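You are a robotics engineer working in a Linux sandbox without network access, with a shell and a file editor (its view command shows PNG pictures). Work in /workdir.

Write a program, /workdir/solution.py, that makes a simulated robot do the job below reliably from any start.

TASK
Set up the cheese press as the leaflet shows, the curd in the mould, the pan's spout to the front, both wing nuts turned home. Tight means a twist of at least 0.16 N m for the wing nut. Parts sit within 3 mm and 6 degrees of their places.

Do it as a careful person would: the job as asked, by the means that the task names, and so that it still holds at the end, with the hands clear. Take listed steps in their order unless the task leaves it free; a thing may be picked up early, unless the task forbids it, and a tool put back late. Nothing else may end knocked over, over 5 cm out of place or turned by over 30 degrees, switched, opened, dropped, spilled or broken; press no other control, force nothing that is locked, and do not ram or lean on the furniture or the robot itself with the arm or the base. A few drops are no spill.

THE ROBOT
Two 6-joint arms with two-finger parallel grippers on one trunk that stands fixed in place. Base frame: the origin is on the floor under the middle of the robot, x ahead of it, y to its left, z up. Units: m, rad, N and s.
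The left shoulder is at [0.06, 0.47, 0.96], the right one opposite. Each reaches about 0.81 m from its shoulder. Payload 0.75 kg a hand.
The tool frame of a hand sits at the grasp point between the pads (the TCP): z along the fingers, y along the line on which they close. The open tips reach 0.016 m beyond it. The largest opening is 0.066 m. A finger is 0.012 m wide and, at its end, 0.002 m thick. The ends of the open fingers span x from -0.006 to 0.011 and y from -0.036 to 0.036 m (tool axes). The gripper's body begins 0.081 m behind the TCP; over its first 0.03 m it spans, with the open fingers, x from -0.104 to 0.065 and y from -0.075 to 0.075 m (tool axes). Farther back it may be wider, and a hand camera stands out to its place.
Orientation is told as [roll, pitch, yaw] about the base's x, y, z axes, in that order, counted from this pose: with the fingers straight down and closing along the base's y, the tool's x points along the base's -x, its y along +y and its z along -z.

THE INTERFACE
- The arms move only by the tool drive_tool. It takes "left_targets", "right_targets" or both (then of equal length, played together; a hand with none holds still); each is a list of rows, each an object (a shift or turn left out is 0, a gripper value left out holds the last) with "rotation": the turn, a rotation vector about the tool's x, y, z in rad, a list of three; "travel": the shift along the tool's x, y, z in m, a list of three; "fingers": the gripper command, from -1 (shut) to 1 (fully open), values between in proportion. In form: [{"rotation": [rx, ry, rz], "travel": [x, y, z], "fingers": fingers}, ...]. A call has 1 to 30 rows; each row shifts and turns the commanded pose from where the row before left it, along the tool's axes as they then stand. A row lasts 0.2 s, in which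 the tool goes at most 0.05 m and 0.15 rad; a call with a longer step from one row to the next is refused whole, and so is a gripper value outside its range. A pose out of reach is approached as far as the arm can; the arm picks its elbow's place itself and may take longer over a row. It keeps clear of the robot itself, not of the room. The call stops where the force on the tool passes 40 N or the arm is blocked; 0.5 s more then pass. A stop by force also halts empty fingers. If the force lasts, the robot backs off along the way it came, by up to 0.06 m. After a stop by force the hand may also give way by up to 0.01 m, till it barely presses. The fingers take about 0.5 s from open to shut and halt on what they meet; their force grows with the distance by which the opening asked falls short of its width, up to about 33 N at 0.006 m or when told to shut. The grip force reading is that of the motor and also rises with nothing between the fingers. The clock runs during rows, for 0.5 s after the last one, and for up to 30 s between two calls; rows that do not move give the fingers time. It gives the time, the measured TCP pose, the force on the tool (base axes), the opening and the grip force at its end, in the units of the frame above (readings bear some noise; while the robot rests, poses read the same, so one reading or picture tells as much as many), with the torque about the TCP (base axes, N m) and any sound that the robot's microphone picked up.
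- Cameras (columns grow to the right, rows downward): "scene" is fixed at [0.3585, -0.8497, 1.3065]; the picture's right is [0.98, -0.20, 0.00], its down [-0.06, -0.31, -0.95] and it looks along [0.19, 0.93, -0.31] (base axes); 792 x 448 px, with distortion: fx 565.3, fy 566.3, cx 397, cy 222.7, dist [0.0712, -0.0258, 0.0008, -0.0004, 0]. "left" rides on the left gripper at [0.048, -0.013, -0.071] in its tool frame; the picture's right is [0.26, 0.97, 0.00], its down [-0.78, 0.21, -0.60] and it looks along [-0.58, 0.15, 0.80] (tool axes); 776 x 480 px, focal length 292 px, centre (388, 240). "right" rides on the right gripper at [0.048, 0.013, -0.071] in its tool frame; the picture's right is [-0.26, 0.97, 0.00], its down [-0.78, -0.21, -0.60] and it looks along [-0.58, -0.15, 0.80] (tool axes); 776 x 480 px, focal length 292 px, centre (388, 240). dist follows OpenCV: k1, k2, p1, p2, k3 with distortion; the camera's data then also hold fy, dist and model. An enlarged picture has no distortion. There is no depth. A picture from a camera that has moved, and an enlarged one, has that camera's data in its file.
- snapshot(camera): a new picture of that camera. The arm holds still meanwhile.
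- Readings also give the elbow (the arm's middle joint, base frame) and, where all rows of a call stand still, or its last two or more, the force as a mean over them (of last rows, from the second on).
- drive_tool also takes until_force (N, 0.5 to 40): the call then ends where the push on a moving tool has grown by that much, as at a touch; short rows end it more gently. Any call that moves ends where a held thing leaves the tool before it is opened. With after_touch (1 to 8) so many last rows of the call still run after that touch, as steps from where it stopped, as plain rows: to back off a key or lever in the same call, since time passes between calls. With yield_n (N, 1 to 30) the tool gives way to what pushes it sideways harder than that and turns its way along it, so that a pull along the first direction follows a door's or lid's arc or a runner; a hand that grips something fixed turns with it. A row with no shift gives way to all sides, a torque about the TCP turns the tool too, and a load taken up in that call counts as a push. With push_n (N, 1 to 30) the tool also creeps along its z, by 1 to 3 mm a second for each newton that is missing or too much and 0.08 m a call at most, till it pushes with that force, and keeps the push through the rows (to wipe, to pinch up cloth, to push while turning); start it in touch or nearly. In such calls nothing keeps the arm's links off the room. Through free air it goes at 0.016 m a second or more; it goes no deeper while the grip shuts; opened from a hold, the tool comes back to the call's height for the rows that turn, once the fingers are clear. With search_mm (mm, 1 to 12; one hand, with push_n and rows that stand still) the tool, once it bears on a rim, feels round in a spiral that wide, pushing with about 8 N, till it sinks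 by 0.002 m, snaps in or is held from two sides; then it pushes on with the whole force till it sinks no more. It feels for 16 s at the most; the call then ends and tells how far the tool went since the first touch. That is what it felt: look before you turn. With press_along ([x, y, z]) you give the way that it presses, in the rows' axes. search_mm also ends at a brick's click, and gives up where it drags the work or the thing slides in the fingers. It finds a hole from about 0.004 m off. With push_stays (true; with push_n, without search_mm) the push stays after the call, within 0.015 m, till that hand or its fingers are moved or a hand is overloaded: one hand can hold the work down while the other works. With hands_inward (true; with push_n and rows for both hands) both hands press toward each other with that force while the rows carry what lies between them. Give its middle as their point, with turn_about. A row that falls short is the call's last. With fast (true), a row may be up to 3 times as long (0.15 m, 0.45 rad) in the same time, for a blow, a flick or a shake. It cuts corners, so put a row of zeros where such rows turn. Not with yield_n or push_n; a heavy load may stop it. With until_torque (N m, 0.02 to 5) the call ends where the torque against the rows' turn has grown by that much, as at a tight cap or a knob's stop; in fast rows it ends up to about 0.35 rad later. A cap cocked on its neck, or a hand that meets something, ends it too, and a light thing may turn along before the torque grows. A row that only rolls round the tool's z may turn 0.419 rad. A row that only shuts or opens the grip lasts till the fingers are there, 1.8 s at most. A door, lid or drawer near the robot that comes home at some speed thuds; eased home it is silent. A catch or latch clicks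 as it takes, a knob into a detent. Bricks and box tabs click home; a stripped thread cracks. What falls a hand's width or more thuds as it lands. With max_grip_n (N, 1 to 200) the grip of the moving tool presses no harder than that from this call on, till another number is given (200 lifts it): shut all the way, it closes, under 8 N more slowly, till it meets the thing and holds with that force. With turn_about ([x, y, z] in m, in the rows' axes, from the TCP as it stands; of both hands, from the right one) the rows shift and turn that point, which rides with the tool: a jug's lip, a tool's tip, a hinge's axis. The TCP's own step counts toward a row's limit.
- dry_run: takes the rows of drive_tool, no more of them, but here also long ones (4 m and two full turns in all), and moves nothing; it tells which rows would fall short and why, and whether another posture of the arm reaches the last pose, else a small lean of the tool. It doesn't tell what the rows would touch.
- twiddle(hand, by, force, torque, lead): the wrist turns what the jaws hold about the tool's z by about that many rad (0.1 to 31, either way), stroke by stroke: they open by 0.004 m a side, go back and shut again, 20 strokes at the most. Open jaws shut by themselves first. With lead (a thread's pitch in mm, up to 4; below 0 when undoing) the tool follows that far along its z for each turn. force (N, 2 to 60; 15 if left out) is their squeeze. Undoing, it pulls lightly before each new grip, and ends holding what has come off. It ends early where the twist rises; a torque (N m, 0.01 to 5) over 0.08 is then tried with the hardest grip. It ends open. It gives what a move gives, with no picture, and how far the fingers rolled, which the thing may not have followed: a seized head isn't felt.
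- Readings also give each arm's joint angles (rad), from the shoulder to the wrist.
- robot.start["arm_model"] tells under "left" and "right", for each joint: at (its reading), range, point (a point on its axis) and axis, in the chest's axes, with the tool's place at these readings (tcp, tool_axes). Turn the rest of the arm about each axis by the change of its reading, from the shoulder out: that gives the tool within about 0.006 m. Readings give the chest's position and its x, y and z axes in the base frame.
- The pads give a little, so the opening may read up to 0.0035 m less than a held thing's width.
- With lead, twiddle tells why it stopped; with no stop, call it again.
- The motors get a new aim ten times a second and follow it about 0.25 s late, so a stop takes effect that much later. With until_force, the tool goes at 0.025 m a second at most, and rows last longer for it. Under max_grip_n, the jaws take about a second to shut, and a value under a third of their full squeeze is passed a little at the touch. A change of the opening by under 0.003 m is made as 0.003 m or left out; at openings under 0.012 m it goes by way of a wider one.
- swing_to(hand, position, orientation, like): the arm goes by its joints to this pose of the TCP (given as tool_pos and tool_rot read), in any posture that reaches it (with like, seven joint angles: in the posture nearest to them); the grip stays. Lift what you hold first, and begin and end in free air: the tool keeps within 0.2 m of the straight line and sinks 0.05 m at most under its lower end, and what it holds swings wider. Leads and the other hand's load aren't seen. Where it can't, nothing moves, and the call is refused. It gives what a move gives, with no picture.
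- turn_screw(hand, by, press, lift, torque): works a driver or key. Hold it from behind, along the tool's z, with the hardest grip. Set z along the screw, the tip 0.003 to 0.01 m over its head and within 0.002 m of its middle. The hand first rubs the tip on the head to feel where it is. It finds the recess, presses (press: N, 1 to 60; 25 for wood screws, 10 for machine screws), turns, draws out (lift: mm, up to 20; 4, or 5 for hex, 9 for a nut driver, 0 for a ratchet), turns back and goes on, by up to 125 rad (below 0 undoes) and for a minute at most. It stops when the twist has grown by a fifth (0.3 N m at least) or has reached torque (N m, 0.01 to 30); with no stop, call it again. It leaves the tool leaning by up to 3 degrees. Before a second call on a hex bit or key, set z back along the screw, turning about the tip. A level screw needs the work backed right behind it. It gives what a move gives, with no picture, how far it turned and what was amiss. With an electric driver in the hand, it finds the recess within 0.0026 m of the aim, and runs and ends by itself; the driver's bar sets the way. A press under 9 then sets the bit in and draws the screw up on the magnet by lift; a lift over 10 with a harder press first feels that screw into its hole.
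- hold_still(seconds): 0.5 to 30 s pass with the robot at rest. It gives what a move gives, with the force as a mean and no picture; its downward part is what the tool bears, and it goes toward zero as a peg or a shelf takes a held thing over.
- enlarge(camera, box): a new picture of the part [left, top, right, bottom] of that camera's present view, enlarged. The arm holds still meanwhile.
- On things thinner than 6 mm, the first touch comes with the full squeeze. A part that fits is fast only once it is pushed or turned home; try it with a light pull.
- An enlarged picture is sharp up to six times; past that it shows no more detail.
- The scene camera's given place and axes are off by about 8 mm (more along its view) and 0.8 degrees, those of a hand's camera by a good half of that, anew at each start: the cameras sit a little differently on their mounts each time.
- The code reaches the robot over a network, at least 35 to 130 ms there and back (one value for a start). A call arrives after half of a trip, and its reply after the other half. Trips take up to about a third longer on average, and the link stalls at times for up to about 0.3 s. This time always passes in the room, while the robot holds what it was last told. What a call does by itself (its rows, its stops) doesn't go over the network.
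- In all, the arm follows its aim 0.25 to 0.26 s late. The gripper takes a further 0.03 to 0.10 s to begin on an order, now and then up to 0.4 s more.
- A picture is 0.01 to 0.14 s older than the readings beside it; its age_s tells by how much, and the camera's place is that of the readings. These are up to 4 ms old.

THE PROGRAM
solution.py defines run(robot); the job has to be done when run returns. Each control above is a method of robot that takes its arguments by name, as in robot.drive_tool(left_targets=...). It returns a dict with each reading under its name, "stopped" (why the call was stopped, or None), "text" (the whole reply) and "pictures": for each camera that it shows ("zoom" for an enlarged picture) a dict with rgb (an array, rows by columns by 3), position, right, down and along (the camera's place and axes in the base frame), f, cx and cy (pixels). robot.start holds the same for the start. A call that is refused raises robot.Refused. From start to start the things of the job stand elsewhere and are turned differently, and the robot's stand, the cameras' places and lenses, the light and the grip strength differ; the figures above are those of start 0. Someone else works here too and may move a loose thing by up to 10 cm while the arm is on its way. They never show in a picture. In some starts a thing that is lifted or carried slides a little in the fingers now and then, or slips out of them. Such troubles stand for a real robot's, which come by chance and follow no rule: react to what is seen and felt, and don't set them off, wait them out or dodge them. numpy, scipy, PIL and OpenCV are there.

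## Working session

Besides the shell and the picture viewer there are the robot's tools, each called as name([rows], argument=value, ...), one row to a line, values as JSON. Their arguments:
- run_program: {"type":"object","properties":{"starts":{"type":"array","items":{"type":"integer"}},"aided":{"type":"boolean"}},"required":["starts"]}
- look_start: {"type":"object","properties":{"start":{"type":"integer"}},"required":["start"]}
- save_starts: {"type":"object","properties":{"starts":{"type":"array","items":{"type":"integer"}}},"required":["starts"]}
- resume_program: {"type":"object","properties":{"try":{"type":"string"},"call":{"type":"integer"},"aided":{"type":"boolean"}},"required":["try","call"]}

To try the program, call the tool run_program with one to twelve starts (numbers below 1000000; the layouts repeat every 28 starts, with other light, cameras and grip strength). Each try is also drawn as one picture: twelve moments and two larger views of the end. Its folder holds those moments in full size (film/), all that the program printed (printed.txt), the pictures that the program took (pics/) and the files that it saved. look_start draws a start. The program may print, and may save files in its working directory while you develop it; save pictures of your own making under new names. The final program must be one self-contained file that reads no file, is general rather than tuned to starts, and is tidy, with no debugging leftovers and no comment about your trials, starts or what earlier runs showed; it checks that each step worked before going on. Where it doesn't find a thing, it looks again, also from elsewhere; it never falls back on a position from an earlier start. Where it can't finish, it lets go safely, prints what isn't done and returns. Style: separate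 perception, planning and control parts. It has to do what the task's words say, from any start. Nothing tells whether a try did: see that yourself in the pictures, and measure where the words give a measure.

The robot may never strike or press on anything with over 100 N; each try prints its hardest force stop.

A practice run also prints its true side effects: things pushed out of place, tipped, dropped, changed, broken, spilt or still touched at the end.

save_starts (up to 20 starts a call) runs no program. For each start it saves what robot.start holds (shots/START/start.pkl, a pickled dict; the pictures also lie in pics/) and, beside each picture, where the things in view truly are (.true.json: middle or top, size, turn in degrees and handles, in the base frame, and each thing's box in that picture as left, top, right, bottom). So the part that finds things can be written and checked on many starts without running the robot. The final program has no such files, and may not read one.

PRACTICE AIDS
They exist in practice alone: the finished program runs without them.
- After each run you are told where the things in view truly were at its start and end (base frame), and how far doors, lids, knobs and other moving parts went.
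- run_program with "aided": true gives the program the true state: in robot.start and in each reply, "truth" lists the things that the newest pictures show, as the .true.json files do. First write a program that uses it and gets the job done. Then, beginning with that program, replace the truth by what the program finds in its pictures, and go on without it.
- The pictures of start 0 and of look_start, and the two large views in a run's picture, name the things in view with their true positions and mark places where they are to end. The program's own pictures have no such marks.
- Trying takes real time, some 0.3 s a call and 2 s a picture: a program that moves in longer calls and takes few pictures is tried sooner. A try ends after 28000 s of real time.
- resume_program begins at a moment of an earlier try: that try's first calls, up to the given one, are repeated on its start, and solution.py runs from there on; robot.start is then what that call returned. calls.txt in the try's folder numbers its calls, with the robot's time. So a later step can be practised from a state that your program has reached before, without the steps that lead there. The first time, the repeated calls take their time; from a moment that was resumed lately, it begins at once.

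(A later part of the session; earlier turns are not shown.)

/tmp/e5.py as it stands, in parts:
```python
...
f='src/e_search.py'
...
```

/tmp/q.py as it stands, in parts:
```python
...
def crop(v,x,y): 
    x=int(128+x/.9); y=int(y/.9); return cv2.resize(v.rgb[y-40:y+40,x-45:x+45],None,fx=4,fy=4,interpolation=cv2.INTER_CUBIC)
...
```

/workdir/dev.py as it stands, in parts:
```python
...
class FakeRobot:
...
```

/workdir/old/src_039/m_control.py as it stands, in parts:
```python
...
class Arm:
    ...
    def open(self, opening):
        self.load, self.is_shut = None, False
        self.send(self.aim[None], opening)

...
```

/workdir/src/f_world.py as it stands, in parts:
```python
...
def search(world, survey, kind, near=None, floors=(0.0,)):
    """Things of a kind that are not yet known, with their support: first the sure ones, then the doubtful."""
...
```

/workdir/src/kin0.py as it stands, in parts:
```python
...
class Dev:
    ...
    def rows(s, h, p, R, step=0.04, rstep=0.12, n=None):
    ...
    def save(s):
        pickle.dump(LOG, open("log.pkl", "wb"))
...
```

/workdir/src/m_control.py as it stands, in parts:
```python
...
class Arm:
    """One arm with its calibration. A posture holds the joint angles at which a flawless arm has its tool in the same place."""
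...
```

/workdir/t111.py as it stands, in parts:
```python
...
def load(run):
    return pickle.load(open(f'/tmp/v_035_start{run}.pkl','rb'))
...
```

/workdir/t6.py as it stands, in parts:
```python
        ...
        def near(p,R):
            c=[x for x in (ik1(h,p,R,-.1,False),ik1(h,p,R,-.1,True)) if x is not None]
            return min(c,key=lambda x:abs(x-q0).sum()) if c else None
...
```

View /workdir/runs/040_start231/film.png

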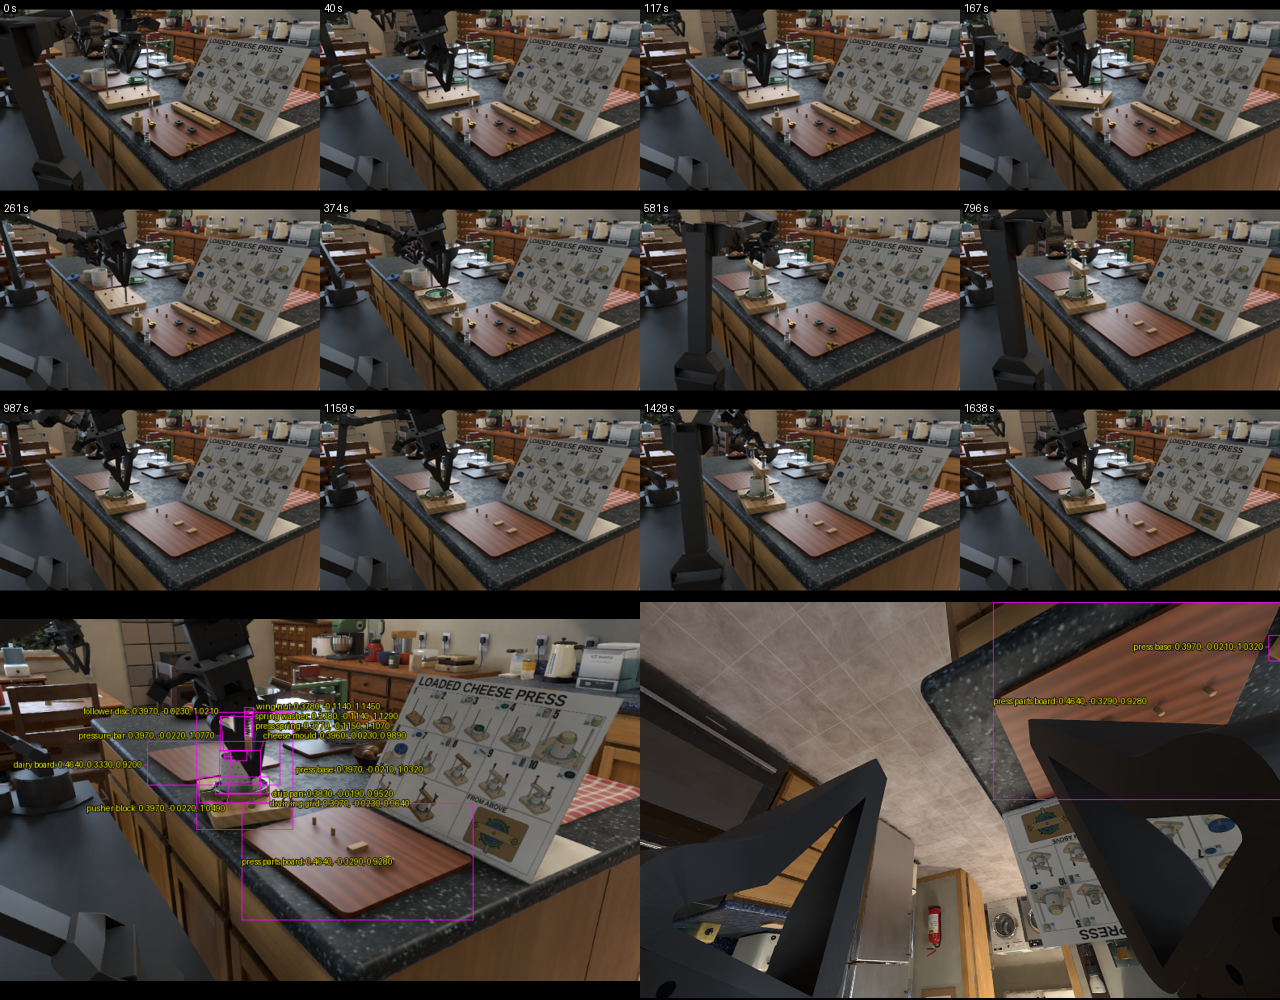

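```bash
cd /workdir; ls runs/040_start231 runs/040_start231/film; ls runs/040_start231/pics | tail -8; tail -30 runs/040_start231/calls.txt | cut -c1-160
```

```text
runs/040_start231:
calls.txt
film
film.png
pics
printed.txt
solution.py

runs/040_start231/film:
00_0s.png
01_40s.png
02_117s.png
03_167s.png
04_261s.png
05_374s.png
06_581s.png
07_796s.png
08_987s.png
09_1159s.png
10_1429s.png
11_1638s.png
976_zoom.json
976_zoom.png
983_zoom.json
983_zoom.png
990_zoom.json
990_zoom.png
996_zoom.json
996_zoom.png
916 1601.4 s drive_tool
917 1602.9 s drive_tool
918 1605.4 s drive_tool
919 1606.3 s drive_tool
920 1607.1 s swing_to
921 1608.1 s drive_tool
922 1608.2 s enlarge
923 1609.3 s drive_tool
924 1610.2 s drive_tool
925 1611.7 s drive_tool
926 1615.1 s drive_tool
927 1616.9 s drive_tool
928 1617.9 s drive_tool
929 1618.0 s enlarge
930 1619.0 s drive_tool
931 1620.5 s drive_tool
932 1623.5 s drive_tool
933 1624.9 s drive_tool
934 1625.9 s drive_tool
935 1626.0 s enlarge
936 1627.0 s drive_tool
937 1628.5 s drive_tool
938 1629.7 s drive_tool
939 1630.7 s drive_tool
940 1631.5 s swing_to
941 1632.5 s drive_tool
942 1632.5 s enlarge
943 1633.4 s drive_tool
944 1635.2 s drive_tool
945 1638.3 s drive_tool
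```

```bash
cd /workdir && cat > t129.py <<'E'
import glob,json,sys,numpy as np
from PIL import Image, ImageDraw
run=sys.argv[1]; rows=[]
for d in sorted(glob.glob(f'runs/{run}_start*')):
    fs=sorted(glob.glob(d+'/pics/*_zoom.json'),key=lambda f:int(f.split('/')[-1].split('_')[0]))
    P=np.array([json.load(open(f))['position'] for f in fs]); n=len(fs)
    jump=[i for i in range(n-90,n-1) if np.linalg.norm(P[i+1]-P[i])>.11]
    last=fs[-1]; cut=[i for i in jump if 14<n-i<60]
    other=fs[(cut[0] if cut else n-35)]
    end=sorted(glob.glob(d+'/film/*.png'))[-1]
    ims=[Image.open(other[:-4]+'png').convert('RGB').resize((256,158)),Image.open(last[:-4]+'png').convert('RGB').resize((256,158))]
    e=Image.open(end).convert('RGB'); w,h=e.size; ims.append(e.crop((int(w*.15),int(h*.1),int(w*.15)+int(h*.6),int(h*.7))).resize((158,158)))
    im=Image.new('RGB',(670,158)); [im.paste(x,(256*i,0)) for i,x in enumerate(ims)]; ImageDraw.Draw(im).text((3,3),d[-3:],fill=(255,255,0)); rows.append(im)
S=Image.new('RGB',(1340,158*((len(rows)+1)//2))); [S.paste(r,(670*(i%2),158*(i//2))) for i,r in enumerate(rows)]; S.save('ends.png')
E
python3 t129.py 040
```

```text
(no output)
```

View /workdir/ends.png

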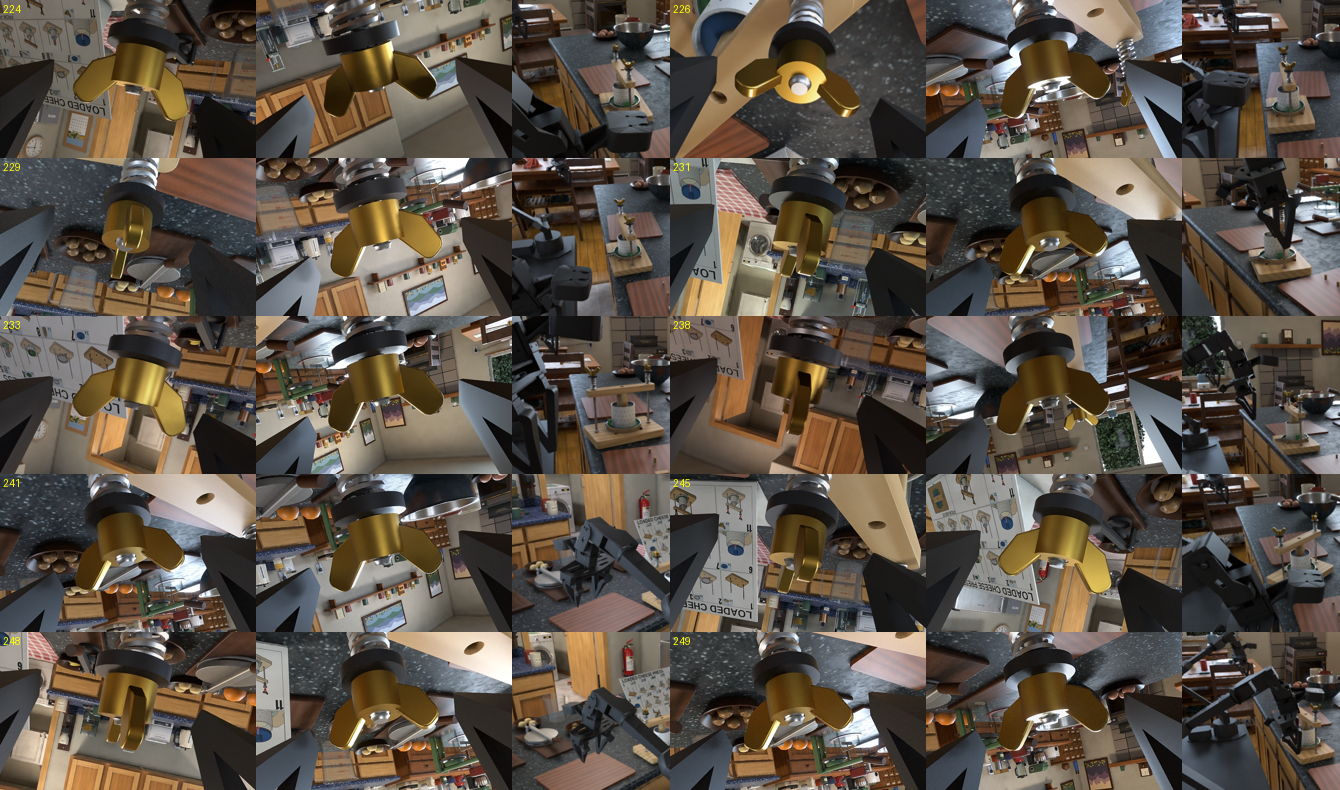

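```bash
cd /workdir && cat > t130.py <<'E'
import glob,json,sys,numpy as np
from PIL import Image, ImageDraw
d='runs/040_start231'; fs=sorted(glob.glob(d+'/pics/*_zoom.json'),key=lambda f:int(f.split('/')[-1].split('_')[0]))
for name,p in (('far',[.416,.071,1.145]),('near',[.378,-.114,1.145])):
    ok=[]
    for f in fs:
        c=json.load(open(f)); v=np.array(p)-c['position']
        if np.linalg.norm(v)<.13 and v@c['along']/np.linalg.norm(v)>.9: ok.append(f)
    print(name,ok[-1],len(ok))
    Image.open(ok[-1][:-4]+'png').resize((388,240)).save(f'/tmp/{name}.png')
S=Image.new('RGB',(776,240)); S.paste(Image.open('/tmp/far.png'),(0,0)); S.paste(Image.open('/tmp/near.png'),(388,0)); S.save('two.png')
E
python3 t130.py; for s in 229 231 233 238 249; do echo == $s; grep -v "drive_tool$\|enlarge$\|swing_to$\|snapshot$" runs/040_start$s/calls.txt | head -5; awk '{if($2-t>7 && NR>40) printf "%s@%d(+%d) ",$1,$2,$2-t; t=$2} END{print ""}' runs/040_start$s/calls.txt; grep snapshot runs/040_start$s/calls.txt | awk '{printf "%s ",$1} END{print ""}'; done
```

```text
far runs/040_start231/pics/805_zoom.json 39
near runs/040_start231/pics/1003_zoom.json 42
== 229
60@131(+7) 308@503(+20) 366@616(+28) 375@636(+11) 459@798(+32) 474@831(+14) 481@860(+23) 492@882(+10) 621@1076(+9) 628@1091(+8) 634@1106(+8) 640@1121(+8) 654@1150(+9) 661@1166(+8) 667@1179(+7) 674@1195(+8) 680@1209(+8) 699@1249(+9) 705@1265(+9) 711@1279(+8) 717@1294(+8) 723@1309(+9) 729@1325(+8) 742@1355(+9) 750@1371(+7) 756@1388(+10) 823@1487(+8) 836@1519(+9) 842@1534(+8) 848@1550(+8) 869@1597(+8) 875@1612(+8) 887@1639(+7) 894@1656(+8) 925@1726(+7) 932@1745(+9) 938@1761(+9) 944@1778(+9) 950@1795(+9) 963@1826(+9) 970@1843(+9) 
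4 6 8 10 12 14 16 18 21 23 25 27 29 31 33 35 42 49 51 58 
== 231
170@297(+7) 238@390(+8) 553@832(+9) 559@847(+9) 565@864(+10) 585@904(+8) 591@921(+10) 597@936(+8) 609@964(+9) 615@980(+9) 642@1034(+9) 649@1050(+8) 664@1080(+8) 670@1094(+7) 676@1110(+9) 682@1125(+8) 690@1142(+9) 696@1158(+9) 770@1264(+8) 776@1280(+8) 790@1311(+9) 796@1326(+7) 803@1343(+8) 815@1371(+7) 828@1401(+9) 834@1416(+8) 846@1444(+8) 852@1461(+10) 858@1476(+8) 866@1493(+8) 885@1535(+10) 897@1563(+8) 904@1581(+9) 
4 6 8 10 12 14 16 18 21 23 25 27 29 31 33 35 61 68 72 80 84 91 94 102 104 111 112 119 121 128 130 137 140 147 
== 233
51@119(+8) 367@561(+7) 399@637(+34) 412@675(+24) 497@806(+10) 580@933(+10) 593@961(+7) 600@978(+9) 614@1010(+10) 636@1055(+9) 642@1071(+9) 663@1114(+9) 671@1132(+9) 678@1150(+9) 690@1178(+9) 696@1194(+9) 710@1223(+7) 716@1238(+8) 798@1381(+18) 811@1404(+10) 841@1461(+9) 847@1475(+8) 867@1514(+7) 875@1531(+8) 881@1545(+8) 889@1562(+9) 895@1578(+9) 908@1605(+9) 915@1621(+8) 921@1636(+9) 934@1663(+8) 940@1677(+7) 947@1693(+9) 955@1709(+8) 961@1723(+8) 
4 6 8 10 12 14 16 18 21 23 25 27 29 31 33 35 43 50 53 61 765 767 769 771 773 775 777 779 782 784 786 788 790 792 794 796 
== 238
113@227(+9) 197@354(+8) 252@460(+7) 360@621(+9) 362@629(+8) 368@646(+8) 437@770(+16) 452@805(+18) 480@852(+10) 489@872(+11) 647@1089(+8) 659@1117(+8) 666@1134(+8) 672@1149(+9) 684@1178(+9) 705@1221(+8) 711@1238(+9) 717@1253(+8) 724@1270(+9) 736@1300(+9) 744@1318(+8) 766@1363(+9) 772@1379(+9) 779@1396(+8) 785@1411(+8) 862@1528(+8) 874@1558(+9) 880@1573(+8) 902@1616(+8) 910@1633(+8) 916@1648(+8) 930@1680(+9) 937@1696(+8) 944@1714(+10) 956@1741(+8) 969@1769(+8) 982@1798(+9) 988@1813(+8) 994@1830(+9) 1007@1859(+9) 
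4 6 8 10 12 14 16 18 21 23 25 27 29 31 33 35 43 50 54 62 65 72 75 83 
== 249
50@119(+7) 68@154(+7) 118@238(+9) 137@271(+7) 146@288(+7) 243@439(+7) 280@495(+7) 413@715(+9) 439@764(+8) 555@921(+8) 561@937(+9) 567@953(+8) 573@969(+9) 580@984(+8) 586@1000(+8) 592@1017(+10) 598@1033(+8) 604@1048(+8) 610@1063(+8) 624@1094(+8) 630@1111(+9) 636@1127(+8) 648@1155(+10) 655@1171(+8) 668@1198(+7) 674@1214(+8) 693@1256(+8) 699@1272(+9) 749@1355(+8) 755@1372(+9) 761@1389(+8) 769@1407(+8) 776@1425(+9) 788@1454(+8) 794@1469(+7) 800@1486(+9) 813@1516(+8) 819@1533(+9) 825@1550(+9) 831@1567(+9) 838@1585(+8) 863@1643(+8) 869@1659(+9) 875@1676(+8) 881@1692(+9) 888@1708(+7) 
4 6 8 10 12 14 16 18 21 23 25 27 29 31 33 35 60 67 69 77 79 86 89 96 100 107 
```

View /workdir/two.png

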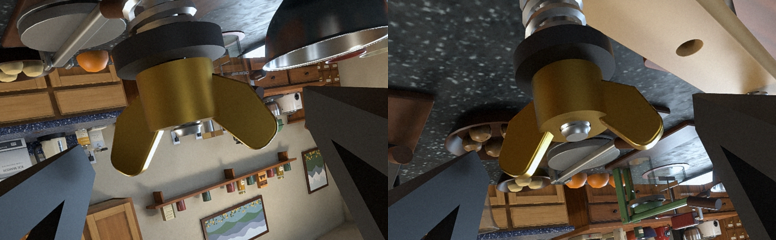

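```bash
cd /workdir && cat runs/040_start231/pics/805_zoom.json | head -c 600; echo; cat > t131.py <<'E'
import glob,json,sys,numpy as np
from PIL import Image, ImageDraw
d='runs/'+sys.argv[1]; a,b=map(int,sys.argv[2:4]); cols=int(sys.argv[4]) if len(sys.argv)>4 else 7
fs=sorted(glob.glob(d+'/pics/*.png'),key=lambda f:int(f.split('/')[-1].split('_')[0]))
fs=[f for f in fs if not f.split('/')[-1].startswith('000')]
calls=[l.split() for l in open(d+'/calls.txt') if l.split()[-1] in('enlarge','snapshot')]
print(len(fs),len(calls))
sel=[(f,c) for f,c in zip(fs,calls) if a<=int(c[0])<=b]; w=1330//cols; h=w*480//776
S=Image.new('RGB',(w*cols,h*((len(sel)+cols-1)//cols)))
for i,(f,c) in enumerate(sel):
    im=Image.open(f).convert('RGB').resize((w,h)); ImageDraw.Draw(im).text((2,2),'%s t%s'%(c[0],c[1]),fill=(255,255,0)); S.paste(im,(w*(i%cols),h*(i//cols)))
S.save(sys.argv[5] if len(sys.argv)>5 else 'seq.png')
E
python3 t131.py 040_start238 385 545 8 seq238.png; python3 t131.py 040_start249 375 470 8 seq249.png
```

```text
{"position": [0.3333, 0.0201, 1.1463], "right": [-0.6329, 0.7494, 0.1945], "down": [-0.0289, -0.274, 0.9613], "along": [0.7737, 0.6028, 0.1951], "f": 708.5, "cx": 405.0, "cy": 409.7, "age_s": 0.099}
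270 270
241 241
```

View /workdir/seq238.png

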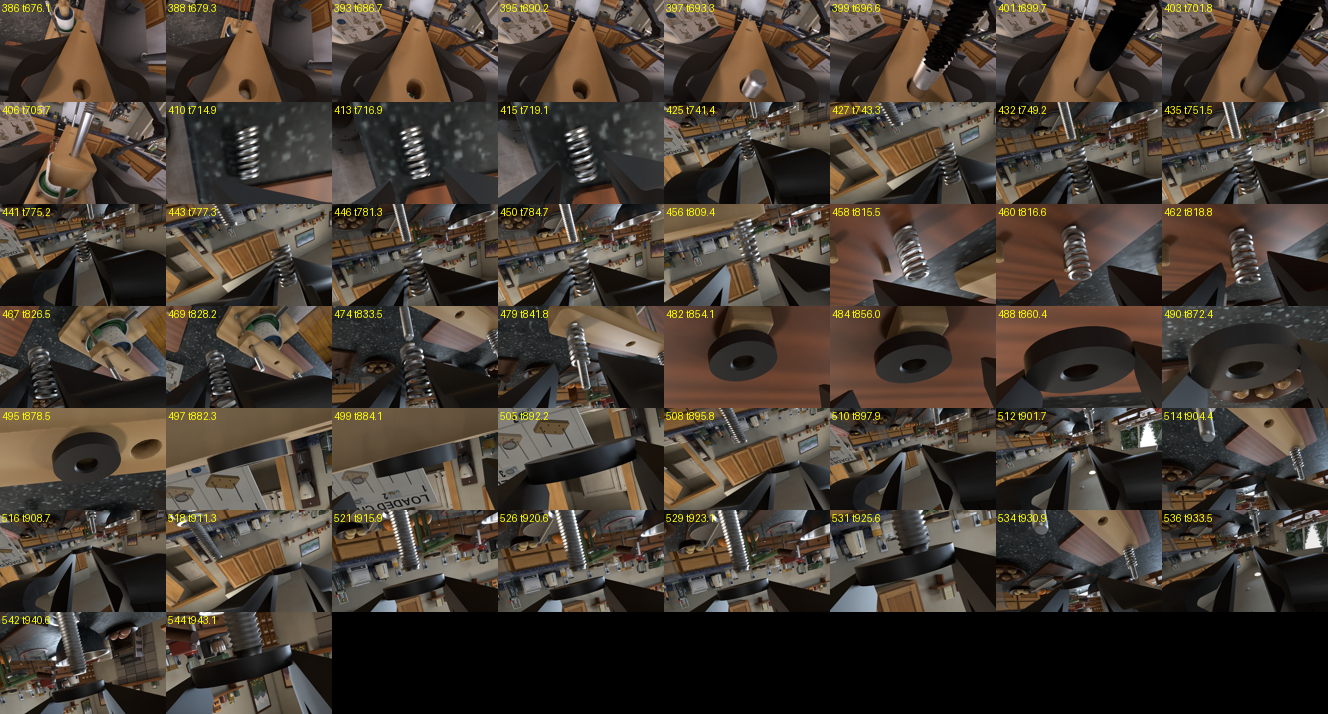

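View /workdir/seq249.png

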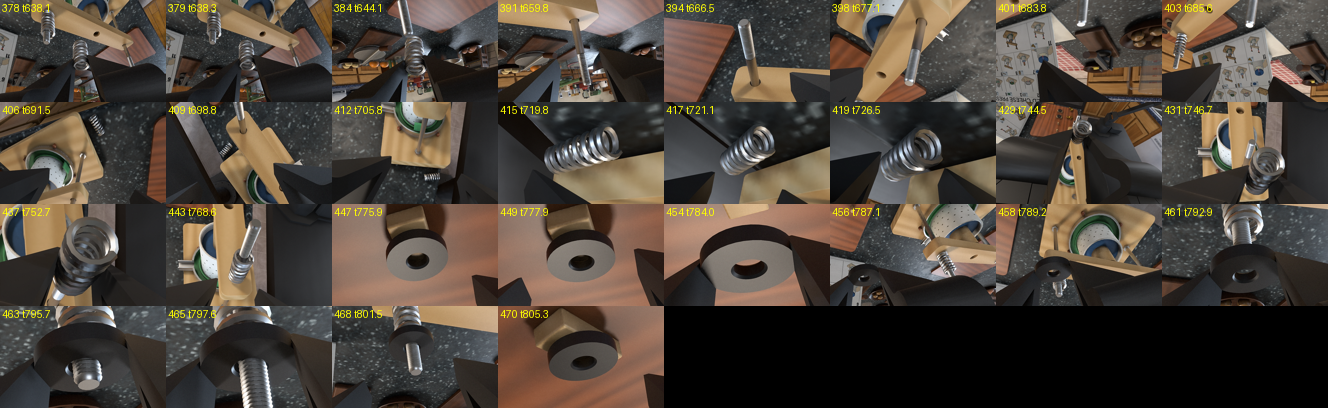

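```bash
cd /workdir && sed -n 378,392p runs/040_start249/calls.txt | tr '\n' ';'; python3 t131.py 040_start249 378 392 4 a.png; python3 t131.py 040_start229 455 510 8 b.png; python3 t131.py 040_start231 146 175 8 c.png;  python3 t131.py 040_start233 478 545 8 d.png; python3 t131.py 040_start233 740 764 8 e.png; python3 - <<'E'
from PIL import Image
ims=[Image.open(f'/workdir/{x}.png') for x in 'abcde']; S=Image.new('RGB',(1330,sum(i.height+8 for i in ims)),(255,255,255)); y=0
for i in ims: S.paste(i,(0,y)); y+=i.height+8
S.save('/workdir/seq.png'); print(S.size)
E
```

```text
378 638.1 s enlarge;379 638.3 s enlarge;380 640.8 s drive_tool;381 641.9 s drive_tool;382 643.0 s drive_tool;383 644.0 s drive_tool;384 644.1 s enlarge;385 646.8 s drive_tool;386 653.3 s drive_tool;387 654.1 s swing_to;388 656.8 s drive_tool;389 657.8 s drive_tool;390 659.7 s drive_tool;391 659.8 s enlarge;392 665.3 s drive_tool;241 241
255 255
233 233
255 255
255 255
(1330, 1061)
```

View /workdir/seq.png

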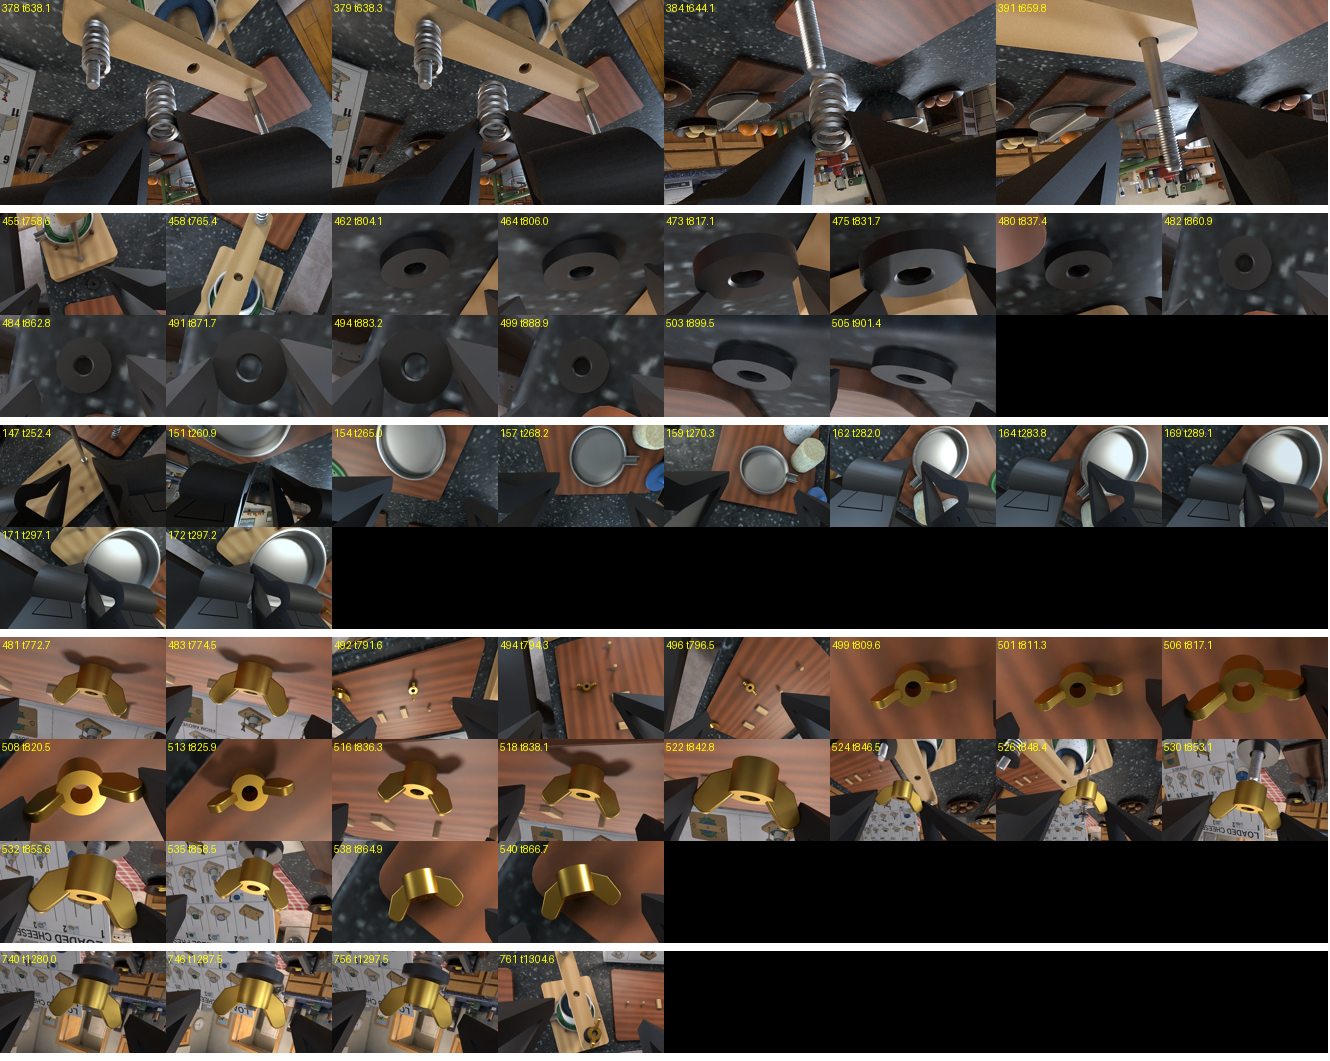

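```bash
cd /workdir && cat > t132.py <<'E'
import re,glob
for f in sorted(glob.glob('runs/03[4578]_start*/log.txt')):
    out=[];on=False
    for l in open(f):
        if re.search(r' run (left|right) ',l):
            on='spring' in l
            if on: out.append('| '+l.split()[0])
        if not on: continue
        if 'HOVER' in l: out.append(re.search(r'TRUE (.*)',l).group(1).strip() if 'TRUE' in l else '?')
        if 'FEEL' in l: out.append('FEEL')
        if '!!' in l: out.append('!!'+l.split('!!')[1][:40].strip())
        if ' fit  step' in l or 'turn_home' in l: on=False
    print(f[5:17],' '.join(out)[:330])
E
python3 t132.py; sed -n '/^def measure_load/,/^def /p' src/f_world.py; sed -n '/^def measure_rod_end/,/^def /p' src/f_world.py; grep -n "HOVER" -B6 exp/harness.txt | cut -c1-330
```

```text
034_start12/ | #461 (1 -0) z240 t1 y-47 | #488 (0 1) z240 t1 y-10
034_start13/ 
034_start14/ 
034_start15/ 
034_start16/ | #397 (-1 -1) z238 t0 y38 | #424 (3 -4) z240 t0 y-8 FEEL
034_start17/ | #366 (-0 -1) z242 t1 y-45 | #391 (2 2) z239 t25 y-21 FEEL (1 2) z242 t9 y-23
034_start18/ | #380 (1 -3) z243 t1 y67 | #425 (2 -2) z242 t0 y-54
034_start19/ | #409 (1 -1) z245 t0 y83 | #454 (0 -1) z243 t0 y45
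034_start20/ | #343 (-4 -3) z241 t1 y72 FEEL (-4 -3) z244 t1 y69 FEEL !!run Trouble the spring does not go in !!fit Trouble the spring does not go in | #382 (-4 -4) z241 t0 y68 FEEL | #429 (0 -2) z243 t0 y22
034_start21/ | #321 (0 -1) z245 t0 y49 | #359 (2 0) z243 t0 y33 (1 0) z244 t0 y33
035_start28/ | #324 (4 -0) z242 t0 y71 FEEL | #353 (1 -2) z244 t2 y67
035_start30/ | #361 (2 0) z243 t0 y25 | #388 (-0 -0) z244 t2 y-90 (1 -1) z244 t1 y-90
035_start33/ | #334 (-1 1) z242 t1 y26 | #361 (-1 0) z238 t1 y78
035_start35/ | #342 (-1 2) z243 t0 y-5 | #367 (-0 0) z244 t0 y-75
035_start37/ | #350 (-1 -1) z243 t0 y34 | #382 (4 -2) z241 t0 y-44 FEEL
035_start41/ | #342 (2 -1) z244 t1 y88 (2 -1) z241 t1 y88 | #380 (0 -1) z242 t1 y-8
035_start42/ 
035_start44/ 
035_start47/ 
035_start52/ 
037_start29/ | #407 (3 -2) z242 t0 y78 | #436 (5 -5) z242 t0 y68 FEEL (5 -5) z242 t4 y70 FEEL !!run Trouble the spring does not go in !!fit Trouble the spring does not go in | #485 (6 -3) z242 t0 y56 FEEL (6 -3) z243 t5 y67 FEEL !!run Trouble the spring does not go in !!fit Trouble the spring does not go in | #527 (5 -5) z243 t0 y68 FEEL (5 
037_start31/ | #542 (0 0) z243 t1 y-42 | #567 (1 -0) z243 t1 y-15
037_start32/ | #356 (-1 -0) z242 t1 y-77 | #378 (-1 0) z242 t1 y29
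037_start34/ | #494 (0 -1) z244 t0 y-9 | #546 (-0 0) z240 t0 y45
037_start36/ | #419 (-0 0) z241 t180 y52 | #442 (0 1) z239 t0 y-79
037_start38/ | #356 (1 -2) z241 t1 y-65 (1 -2) z241 t1 y-66 | #394 (-0 -0) z242 t1 y-54
037_start50/ | #352 (-0 0) z242 t0 y-67 | #377 (0 -0) z236 t2 y24
037_start53/ 
037_start54/ | #367 (1 1) z245 t180 y-66 | #391 (-0 0) z242 t1 y14
037_start55/ | #349 (0 -1) z246 t1 y-30 | #372 (-1 1) z242 t1 y-70
038_start100 | #356 (-0 1) z241 t1 y-38 | #378 (-1 -1) z239 t1 y38
038_start102 | #399 (1 -1) z243 t1 y67 | #441 (2 -3) z244 t1 y-8 FEEL
038_start103 | #371 (0 0) z240 t0 y83 | #416 (-1 1) z242 t0 y-19
038_start104 | #380 (-1 -1) z240 t0 y9 | #423 (1 -0) z241 t0 y-3
038_start107 
038_start85/ | #454 (1 -1) z240 t1 y82 | #480 (2 1) z245 t0 y7
038_start95/ | #487 (1 -2) z240 t1 y-59 | #532 (0 1) z243 t0 y-67
038_start96/ | #416 (-0 1) z243 t1 y-47 | #440 (0 -1) z242 t1 y-25
038_start97/ | #329 (-0 -1) z241 t0 y89 (-0 -1) z240 t5 y89 | #365 (0 -1) z239 t0 y-8
038_start99/ | #470 (1 -1) z241 t1 y8 | #497 (-1 1) z239 t175 y-68 FEEL
def measure_load(shot, load):
    """Corrects the pose of a thing in the fingers; false if it is not seen."""
    shape = squeezed_curd(load.pose[1, :3], shot.arm.opening) if load.thing.kind is CURD else load.thing.kind.shape
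    views, pivot = [shot.seen_from(shot.tool)], shift(FINGER_TIP - 4 * MM * Z)
    scale, guess = np.repeat([MM, DEG], 3), load.pose if load.anchor is None else load.anchor
    pose, support = fit_pose(views, shape, guess, scale * [2, 1, 2, 2, 4, 2], narrowing(3), pivot)
    slid = load.anchor is None
    if support < max(SEEN, 0.9 * load.support) or shape is BAR.shape:
        other = seek_pose(views, shape, load.pose, scale * [5, 1, 5, 3, 10, 3], narrowing(10), pivot)
        if other[1] > support + 0.05:
            (pose, support), slid = other, True
    if support > FAINT:
        load.pose, load.anchor, load.support = pose, pose if slid else guess, support
    return support > FAINT


def lettering(shot, base, side):
def measure_rod_end(world, shot, x):
    """Moves the press across a view, so that the end of a rod is where that one picture shows it."""
    end = world.base.pose @ shift([x, 0, ROD_TOP])
    sight = place_of(end) - shot.eye
    pose, support = fit_pose([shot], ROD_END, end, np.array([0, 1.5 * MM, 0, 0, 0, 0]), narrowing(4),
                             shift(place_of(end)) @ turn(Z, math.atan2(sight[1], sight[0])))
    if support > FAINT:
        world.move_press(shift(place_of(pose) - place_of(end)) @ world.base.pose)


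def measure_nut(world, shot, nut):
92-    b = getattr(D, 'base', None)
93-    if not t or not b: return ''
94-    d = (np.array(t['centre']) - b['centre']) * [1, 1, 0]; x = turn(Z, b['yaw'] * DEG)[:3, 0]
95-    if thing.kind in (SPRING, WASHER, NUT): d -= x * ROD_X * np.sign(d @ x)
96-    return 'TRUE (%.0f %.0f) z%.0f t%s y%.0f' % (d[0] * 1e3, d[1] * 1e3, (t['foot_top_z'][0] - b['foot_top_z'][0]) * 1e3, t.get('tilt'), wrap(t['yaw'] - b['yaw'], 180))
97-_line = Insertion.line_up
98:def _l(s, aside): _line(s, aside); L('HOVER', (s.off_by(0).mean(0)[:2] * 1e3).round(1), tpart(s.part))
```

```bash
cd /workdir && sed -n '/^# ---- Fitting a shape/,$p' src/c_vision.py; sed -n '/^class Load/,/^def /p' src/f_world.py
```

```text
# ---- Fitting a shape's edges to pictures ----------------------------------------------

@dataclass
class EdgeTrace:
    """Contrast across the expected edges of a body, sampled along their normals."""
    gain: np.ndarray
    stride: np.ndarray
    contrast: np.ndarray
    weight: np.ndarray

    SAMPLES = 9

    def peaks(self):
        """Where contrast peaks (in strides off the expected edge), and how strongly."""
        before, here, after = self.contrast[:, :-2], self.contrast[:, 1:-1], self.contrast[:, 2:]
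        peak = (here > before) & (here >= after)
        offset = np.where(peak, 0.5 * (before - after) / np.minimum(before - 2 * here + after, -1e-9), 0)
        return np.arange(1 - self.SAMPLES, self.SAMPLES) + offset, peak * here ** 2 / (here ** 2 + 0.05 ** 2)


def visible_edges(view, shape, pose, others=(), step=None):
    eye = carry(invert(pose), view.eye)
    step = step or min(shape.radius / 20, max(0.1, norm(eye - shape.centre) - shape.radius) * 12 / view.focal)
    points, directions = shape.edges(eye, step)
    points, directions = carry(pose, points), directions @ pose[:3, :3].T
    shown = view.shows(points, [(shape, pose), *others])
    return points[shown], directions[shown]


def trace_edges(view, points, directions, pivot, reach):
    pixels, depth = view.project(points)
    tangent = view.project(points + 0.1 * MM * directions)[0] - pixels
    weight = np.minimum(1, norm(tangent, axis=1) * depth / (0.1 * MM * view.focal))
    tangent = unit(tangent)
    normal = tangent[:, ::-1] * [1, -1]
    stride = max(0.7, reach * view.focal / np.median(depth) / (EdgeTrace.SAMPLES - 1))
    across = np.arange(-EdgeTrace.SAMPLES - 1, EdgeTrace.SAMPLES + 2) * stride
    table = pixels[:, None] + across[:, None] * normal[:, None]
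    colours = np.array([view.colours(table + k * max(1.5, stride) * tangent[:, None], stride) for k in (-1, 0, 1)])
    left, middle, right = colours / np.exp(np.log(colours[1] + 20).mean(1, keepdims=True)) @ TONES
    mean = (left + middle + right) / 3
    contrast = norm(mean[:, 2:] - mean[:, :-2], axis=2) - 0.5 * norm(left - right, axis=2)[:, 1:-1]
    local = np.c_[normal * view.focal, -(normal * (pixels - view.centre)).sum(1)] / depth[:, None]
    pull = local @ view.pose[:3, :3].T / stride
    gain = np.c_[pull, np.cross(points - place_of(pivot), pull)].reshape(-1, 2, 3) @ pivot[:3, :3]
    return EdgeTrace(gain.reshape(-1, 6), stride * depth / view.focal, np.maximum(contrast, 0), weight)


def trace_body(views, shape, pose, pivot, reach, others=(), step=None):
    traces = []
    for view in views:
        points, directions = visible_edges(view, shape, pose, others, step)
        if len(points) > 5:
            traces.append(vars(trace_edges(view, points, directions, pivot, reach)).values())
    return EdgeTrace(*joined(traces)) if traces else None


def matched_edges(trace, step, tolerance):
    """For each point the offset of the most likely edge, and the trust in it."""
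    offsets, strength = trace.peaks()
    likelihood = strength * np.exp(-0.5 * ((offsets - (trace.gain @ step)[:, None]) / tolerance) ** 2)
    best = likelihood.argmax(1)[:, None]
    return np.take_along_axis(offsets, best, 1)[:, 0], np.take_along_axis(likelihood, best, 1)[:, 0] * trace.weight


def best_jump(trace, spread):
    """The one of many trial steps that lays the most edges on contrast."""
    limit = np.minimum(2.5 * spread, (trace.SAMPLES - 1) / np.maximum(np.percentile(abs(trace.gain), 90, axis=0), 1e-9))
    trials = np.random.default_rng(0).uniform(-1, 1, (1200, 6)) * limit
    trials[:400] *= np.linspace(0, 1, 400)[:, None]
    keep = slice(None, None, 1 + len(trace.gain) // 600)
    worth = np.pad(trace.contrast[keep] / (trace.contrast[keep] + 0.1) * trace.weight[keep, None], ((0, 0), (1, 1)))
    column = np.clip(np.rint(trials @ trace.gain[keep].T) + trace.SAMPLES + 1, 0, worth.shape[1] - 1).astype(int)
    return trials[worth[np.arange(len(worth)), column].sum(1).argmax()]


def fit_pose(views, shape, pose, spread, reaches, pivot=None, others=()):
    """Moves a body until its edges lie on those in the pictures.

    The spread tells how far off the pose may be along and about the axes of the pivot; the reaches how
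    far edges are looked for, round by round. Returns the pose and the share of edges that were found.
    """
    pivot = shift(carry(pose, shape.centre)) if pivot is None else pivot
    spread, held = np.maximum(spread, 1e-6), invert(pivot) @ pose
    total, support = np.zeros(6), 0.0
    coiled = [view for view in views if shape is SPRING.shape and shows_coils(view, pose)]
    views = [*[coil_outline(view, pose) for view in coiled], *views]
    for number, reach in enumerate(reaches):
        moved = pivot @ nudge(total)
        trace = trace_body(views, shape, moved @ held, moved, reach, others)
        if trace is None:
            return pose, 0.0
        step = best_jump(trace, spread) if number == 0 else np.zeros(6)
        for tolerance in (2.5, 2.0, 1.5, 1.2, 1.0):
            offset, trust = matched_edges(trace, step, tolerance)
            weighted = trace.gain.T * trust * min(60 / len(trust), 0.4)
            step = np.linalg.solve(weighted @ trace.gain + np.diag(spread ** -2), weighted @ offset - total / spread ** 2)
        total = difference(pivot, moved @ nudge(step))
        support = matched_edges(trace, step, 1.2)[1].sum() / trace.weight.sum()
    fitted = pivot @ nudge(total) @ held
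    if coiled:
        support = 0.7 * support + np.mean([coil_rhythm(view, fitted) for view in coiled])
    return fitted @ turn(Z, -difference(pose, fitted)[5] * shape.is_round), support


def best_shift(views, pose, others):
    """The bar's long edges still fit after it was pushed along its length; this finds where its holes and ends are."""
    shifts, scores = np.arange(-55, 56) * 2 * MM, []
    for shifted in pose @ shift(np.outer(shifts, X)):
        trace = trace_body(views, BAR.shape, shifted, shifted, 8 * MM, others, 2 * MM)
        across = trace and (trace.gain[:, 0] * trace.stride) ** 2
        scores.append(matched_edges(trace, np.zeros(6), 1.2)[1] @ across / (trace.weight @ across + 10) if trace else 0)
    return pose @ shift(shifts[(scores + 0.15 * (shifts == 0)).argmax()] * X)


def seek_pose(views, shape, pose, spread, reaches, pivot=None, others=()):
    """Like fit_pose; where that finds few edges, it is tried again from guesses round the first."""
    best = fit_pose(views, shape, pose, spread, reaches, pivot, others)
    if best[1] < 0.5 and reaches[0] > 5 * MM:
        pivot = shift(carry(pose, shape.centre)) if pivot is None else pivot
        for step in np.random.default_rng(0).choice([-1.5, 0, 1.5], (8, 6)) * spread:
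            guess = pivot @ nudge(step) @ invert(pivot)
            other = fit_pose(views, shape, guess @ pose, spread, reaches, guess @ pivot, others)
            best = other if other[1] > best[1] + 0.04 else best
    if shape is BAR.shape:
        other = fit_pose(views, shape, best_shift(views, best[0], others), spread / 3, reaches[-3:], pivot, others)
        best = other if other[1] > best[1] + 0.02 else best
    return best
class Load:
    """A held thing: its pose in the tool frame and its width there; its pose when it last slid, and how well it was seen."""
    thing: Thing
    pose: np.ndarray
    width: float
    anchor: np.ndarray = None
    support: float = 0.5


class World:
    """The counter, the things on it and the backdrop: the leaflet and whatever else stands behind the work."""
    BACKDROP_SLOPE = 0.4

    def __init__(self, height):
        self.height, self.things, self.fixtures = height, [], []
        self.seated, self.missed_grips = {}, []
        self.front, self.side = None, None
        self.chart, self.backdrop = None, None

    def all(self, kind):
        return [thing for thing in self.things if thing.kind is kind]

    @property
    def base(self):
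        return self.all(BASE)[0]

    @property
    def press(self):
        return [self.base, *self.seated.values()]

    @property
    def stack(self):
        """The parts of the press that stay put: the bar rocks on the pusher, with all that it carries."""
        return [*self.all(BASE), *[part for step, part in self.seated.items() if not step.on_rod]]

    def part(self, kind):
        return next(part for part in self.press if part.kind is kind)

    def move_press(self, pose, staying=()):
        """Takes the parts that are seated along with the base."""
        for part in self.seated.values():
            if part not in staying:
                part.pose = levelled(pose) @ invert(self.base.pose) @ part.pose
        self.base.pose = levelled(pose)

    def with_pose(self, thing, pose):
        """A copy in which one thing stands elsewhere."""
        world = copy.copy(self)
        world.things = [Thing(other.kind, pose) if other is thing else other for other in self.things]
        return world

    def without(self, thing):
        world = copy.copy(self)
        world.things = [other for other in self.things if other is not thing]
        return world

    def bodies(self, without=()):
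        return [thing.body for thing in self.things if thing not in without] + self.fixtures

    def hiding(self, shots, things):
        """The bodies that may hide some things in pictures; a camera's own load is among the shot's blockers."""
        return self.bodies([*things, *self.all(BOARD), *[shot.arm.load.thing for shot in shots if shot.arm.load]])

    def ground(self, points):
        """The height of the counter, board, rest or plinth under points; in the pan or the mould that of their rim."""
        points = np.atleast_2d(points)
        floors = [board.body for board in self.all(BOARD)] + [(PLINTH, base.pose) for base in self.all(BASE)]
        floors += [(Placed(step.kind.shape.hull, step.seat), self.base.pose) for step in self.seated if step.kind in (PAN, MOULD)]
        heights = np.full(len(points), self.height)
        for shape, pose in floors + [body for body in self.fixtures if body[0] is RESTS]:
            top = shape.corners[:, 2].max()
            probes = carry(invert(pose), points) * [1, 1, 0] + (top - MM) * Z
            heights = np.where(shape.distance(probes) < 0, np.maximum(heights, self.height + top), heights)
        return heights

    def room_behind(self, points):
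        """How far points are from the backdrop."""
        if self.backdrop is None:
            return np.ones(len(points))
        sheared = points[:, :2] - np.outer(points[:, 2] - self.height, [self.BACKDROP_SLOPE, 0])
        return map_coordinates(self.backdrop, self.chart.pixel(sheared).T[::-1], order=0, mode="nearest")

    def has_room_for(self, thing):
        """Whether a thing could be there: near the boards, before the backdrop and in no other thing."""
        centre = thing.centre[None]
        for other in self.things:
            solid, gap = (other.kind.shape, -2 * MM) if other in self.stack else (other.kind.shape.hull, 6 * MM)
            if (other.kind is not BOARD or thing.kind is BOARD) and Placed(solid, other.pose).distance(centre)[0] < gap:
                return False
        if self.backdrop is None:
            return centre[0, 0] < 0.7
        return (self.room_behind(centre)[0] > -0.05 and centre[0, 0] > self.front - 0.02
                and min(board.distance(centre)[0] for board in self.all(BOARD)) < 0.22)

    def chart_counter(self, survey):
        """Finds the counter's edges, which are a little beyond the boards, and the backdrop."""
        self.chart, dark = survey.chart, survey.share("dark", 0)
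        spots = np.dstack([self.chart.spots, np.full(self.chart.spots.shape[:2], self.height + 5 * MM)])
        x, y = spots[:, 0, 0], spots[0, :, 1]
        near, self.side = np.min([board.corners[:, :2].min(0) for board in self.all(BOARD)], 0)
        beyond = (np.median(dark[:, abs(y) < 0.3], axis=1) < 0.5) & (x < near - 0.01)
        self.front = np.clip(x[beyond].max(initial=0), near - 0.045, near - 0.012)
        known = np.any([thing.distance(spots.reshape(-1, 3)) < 8 * MM for thing in self.things], 0).reshape(dark.shape)
        behind = np.outer(x > min(board.centre[0] for board in self.all(BOARD)) + 0.135, y > self.side - 0.07)
        foreign = cv2.morphologyEx(np.uint8((dark < 0.25) & behind & ~known), cv2.MORPH_OPEN, np.ones((15, 15)))
        foreign = cv2.morphologyEx(np.maximum.accumulate(foreign, 0), cv2.MORPH_CLOSE, np.ones((1, 41)))
        self.backdrop = (distance_transform_edt(1 - foreign) - distance_transform_edt(foreign)) * self.chart.cell

    def chart_fixtures(self, survey):
        """One of the boards carries two rests and two stakes."""
        wood = survey.share("wood", 20 * MM)
        marks = np.array([solid.corners.mean(0) for solid in STAKES.solids + RESTS.solids])
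        marks = np.r_[marks[:2], marks[2:] + 16 * MM * X, marks[2:] - 16 * MM * X]
        poses = [board.pose @ turn(Z, angle) for board in self.all(BOARD) for angle in (0, math.pi)]
        pose = max(poses, key=lambda pose: np.median(map_coordinates(wood, survey.chart.pixel(carry(pose, marks)).T[::-1])))
        self.fixtures = [(RESTS, pose), (STAKES, pose)]


SURE, DOUBTFUL = 0.48, 0.25
ALL_FLOORS = (0.0, 0.018, 0.036, 0.1)


def best_heading(views, shape, pose, angles, others=()):
```

```bash
cd /workdir && cat > t133.py <<'E'
exec(open('dev.py').read())
def shots_of(run):
    d='runs/'+run; fs=sorted(glob.glob(d+'/pics/*.png'),key=lambda f:int(f.split('/')[-1].split('_')[0])); fs=[f for f in fs if not f.split('/')[-1].startswith('000')]
    calls=[int(l.split()[0]) for l in open(d+'/calls.txt') if l.split()[-1] in('enlarge','snapshot')]
    return dict(zip(calls,fs))
if __name__=='__main__':
    F=shots_of('040_start249'); rb=FakeRobot(249); arms={s:Arm(rb,s) for s in ('right','left')}
    print(open('src/c_vision.py').read().split('class Shot')[1].split('# ---- Fit')[0][:2600])
    Image.open(F[384]).save('a.png'); print([ (c,F[c][-14:]) for c in F if 340<c<392])
E
python3 t133.py
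```

```text
Traceback (most recent call last):
  File "/workdir/t133.py", line 8, in <module>
    print(open('src/c_vision.py').read().split('class Shot')[1].split('# ---- Fit')[0][:2600])
          ~~~~~~~~~~~~~~~~~~~~~~~~~~~~~~~~~~~~~~~~~~~~~~~~~~^^^
IndexError: list index out of range
```

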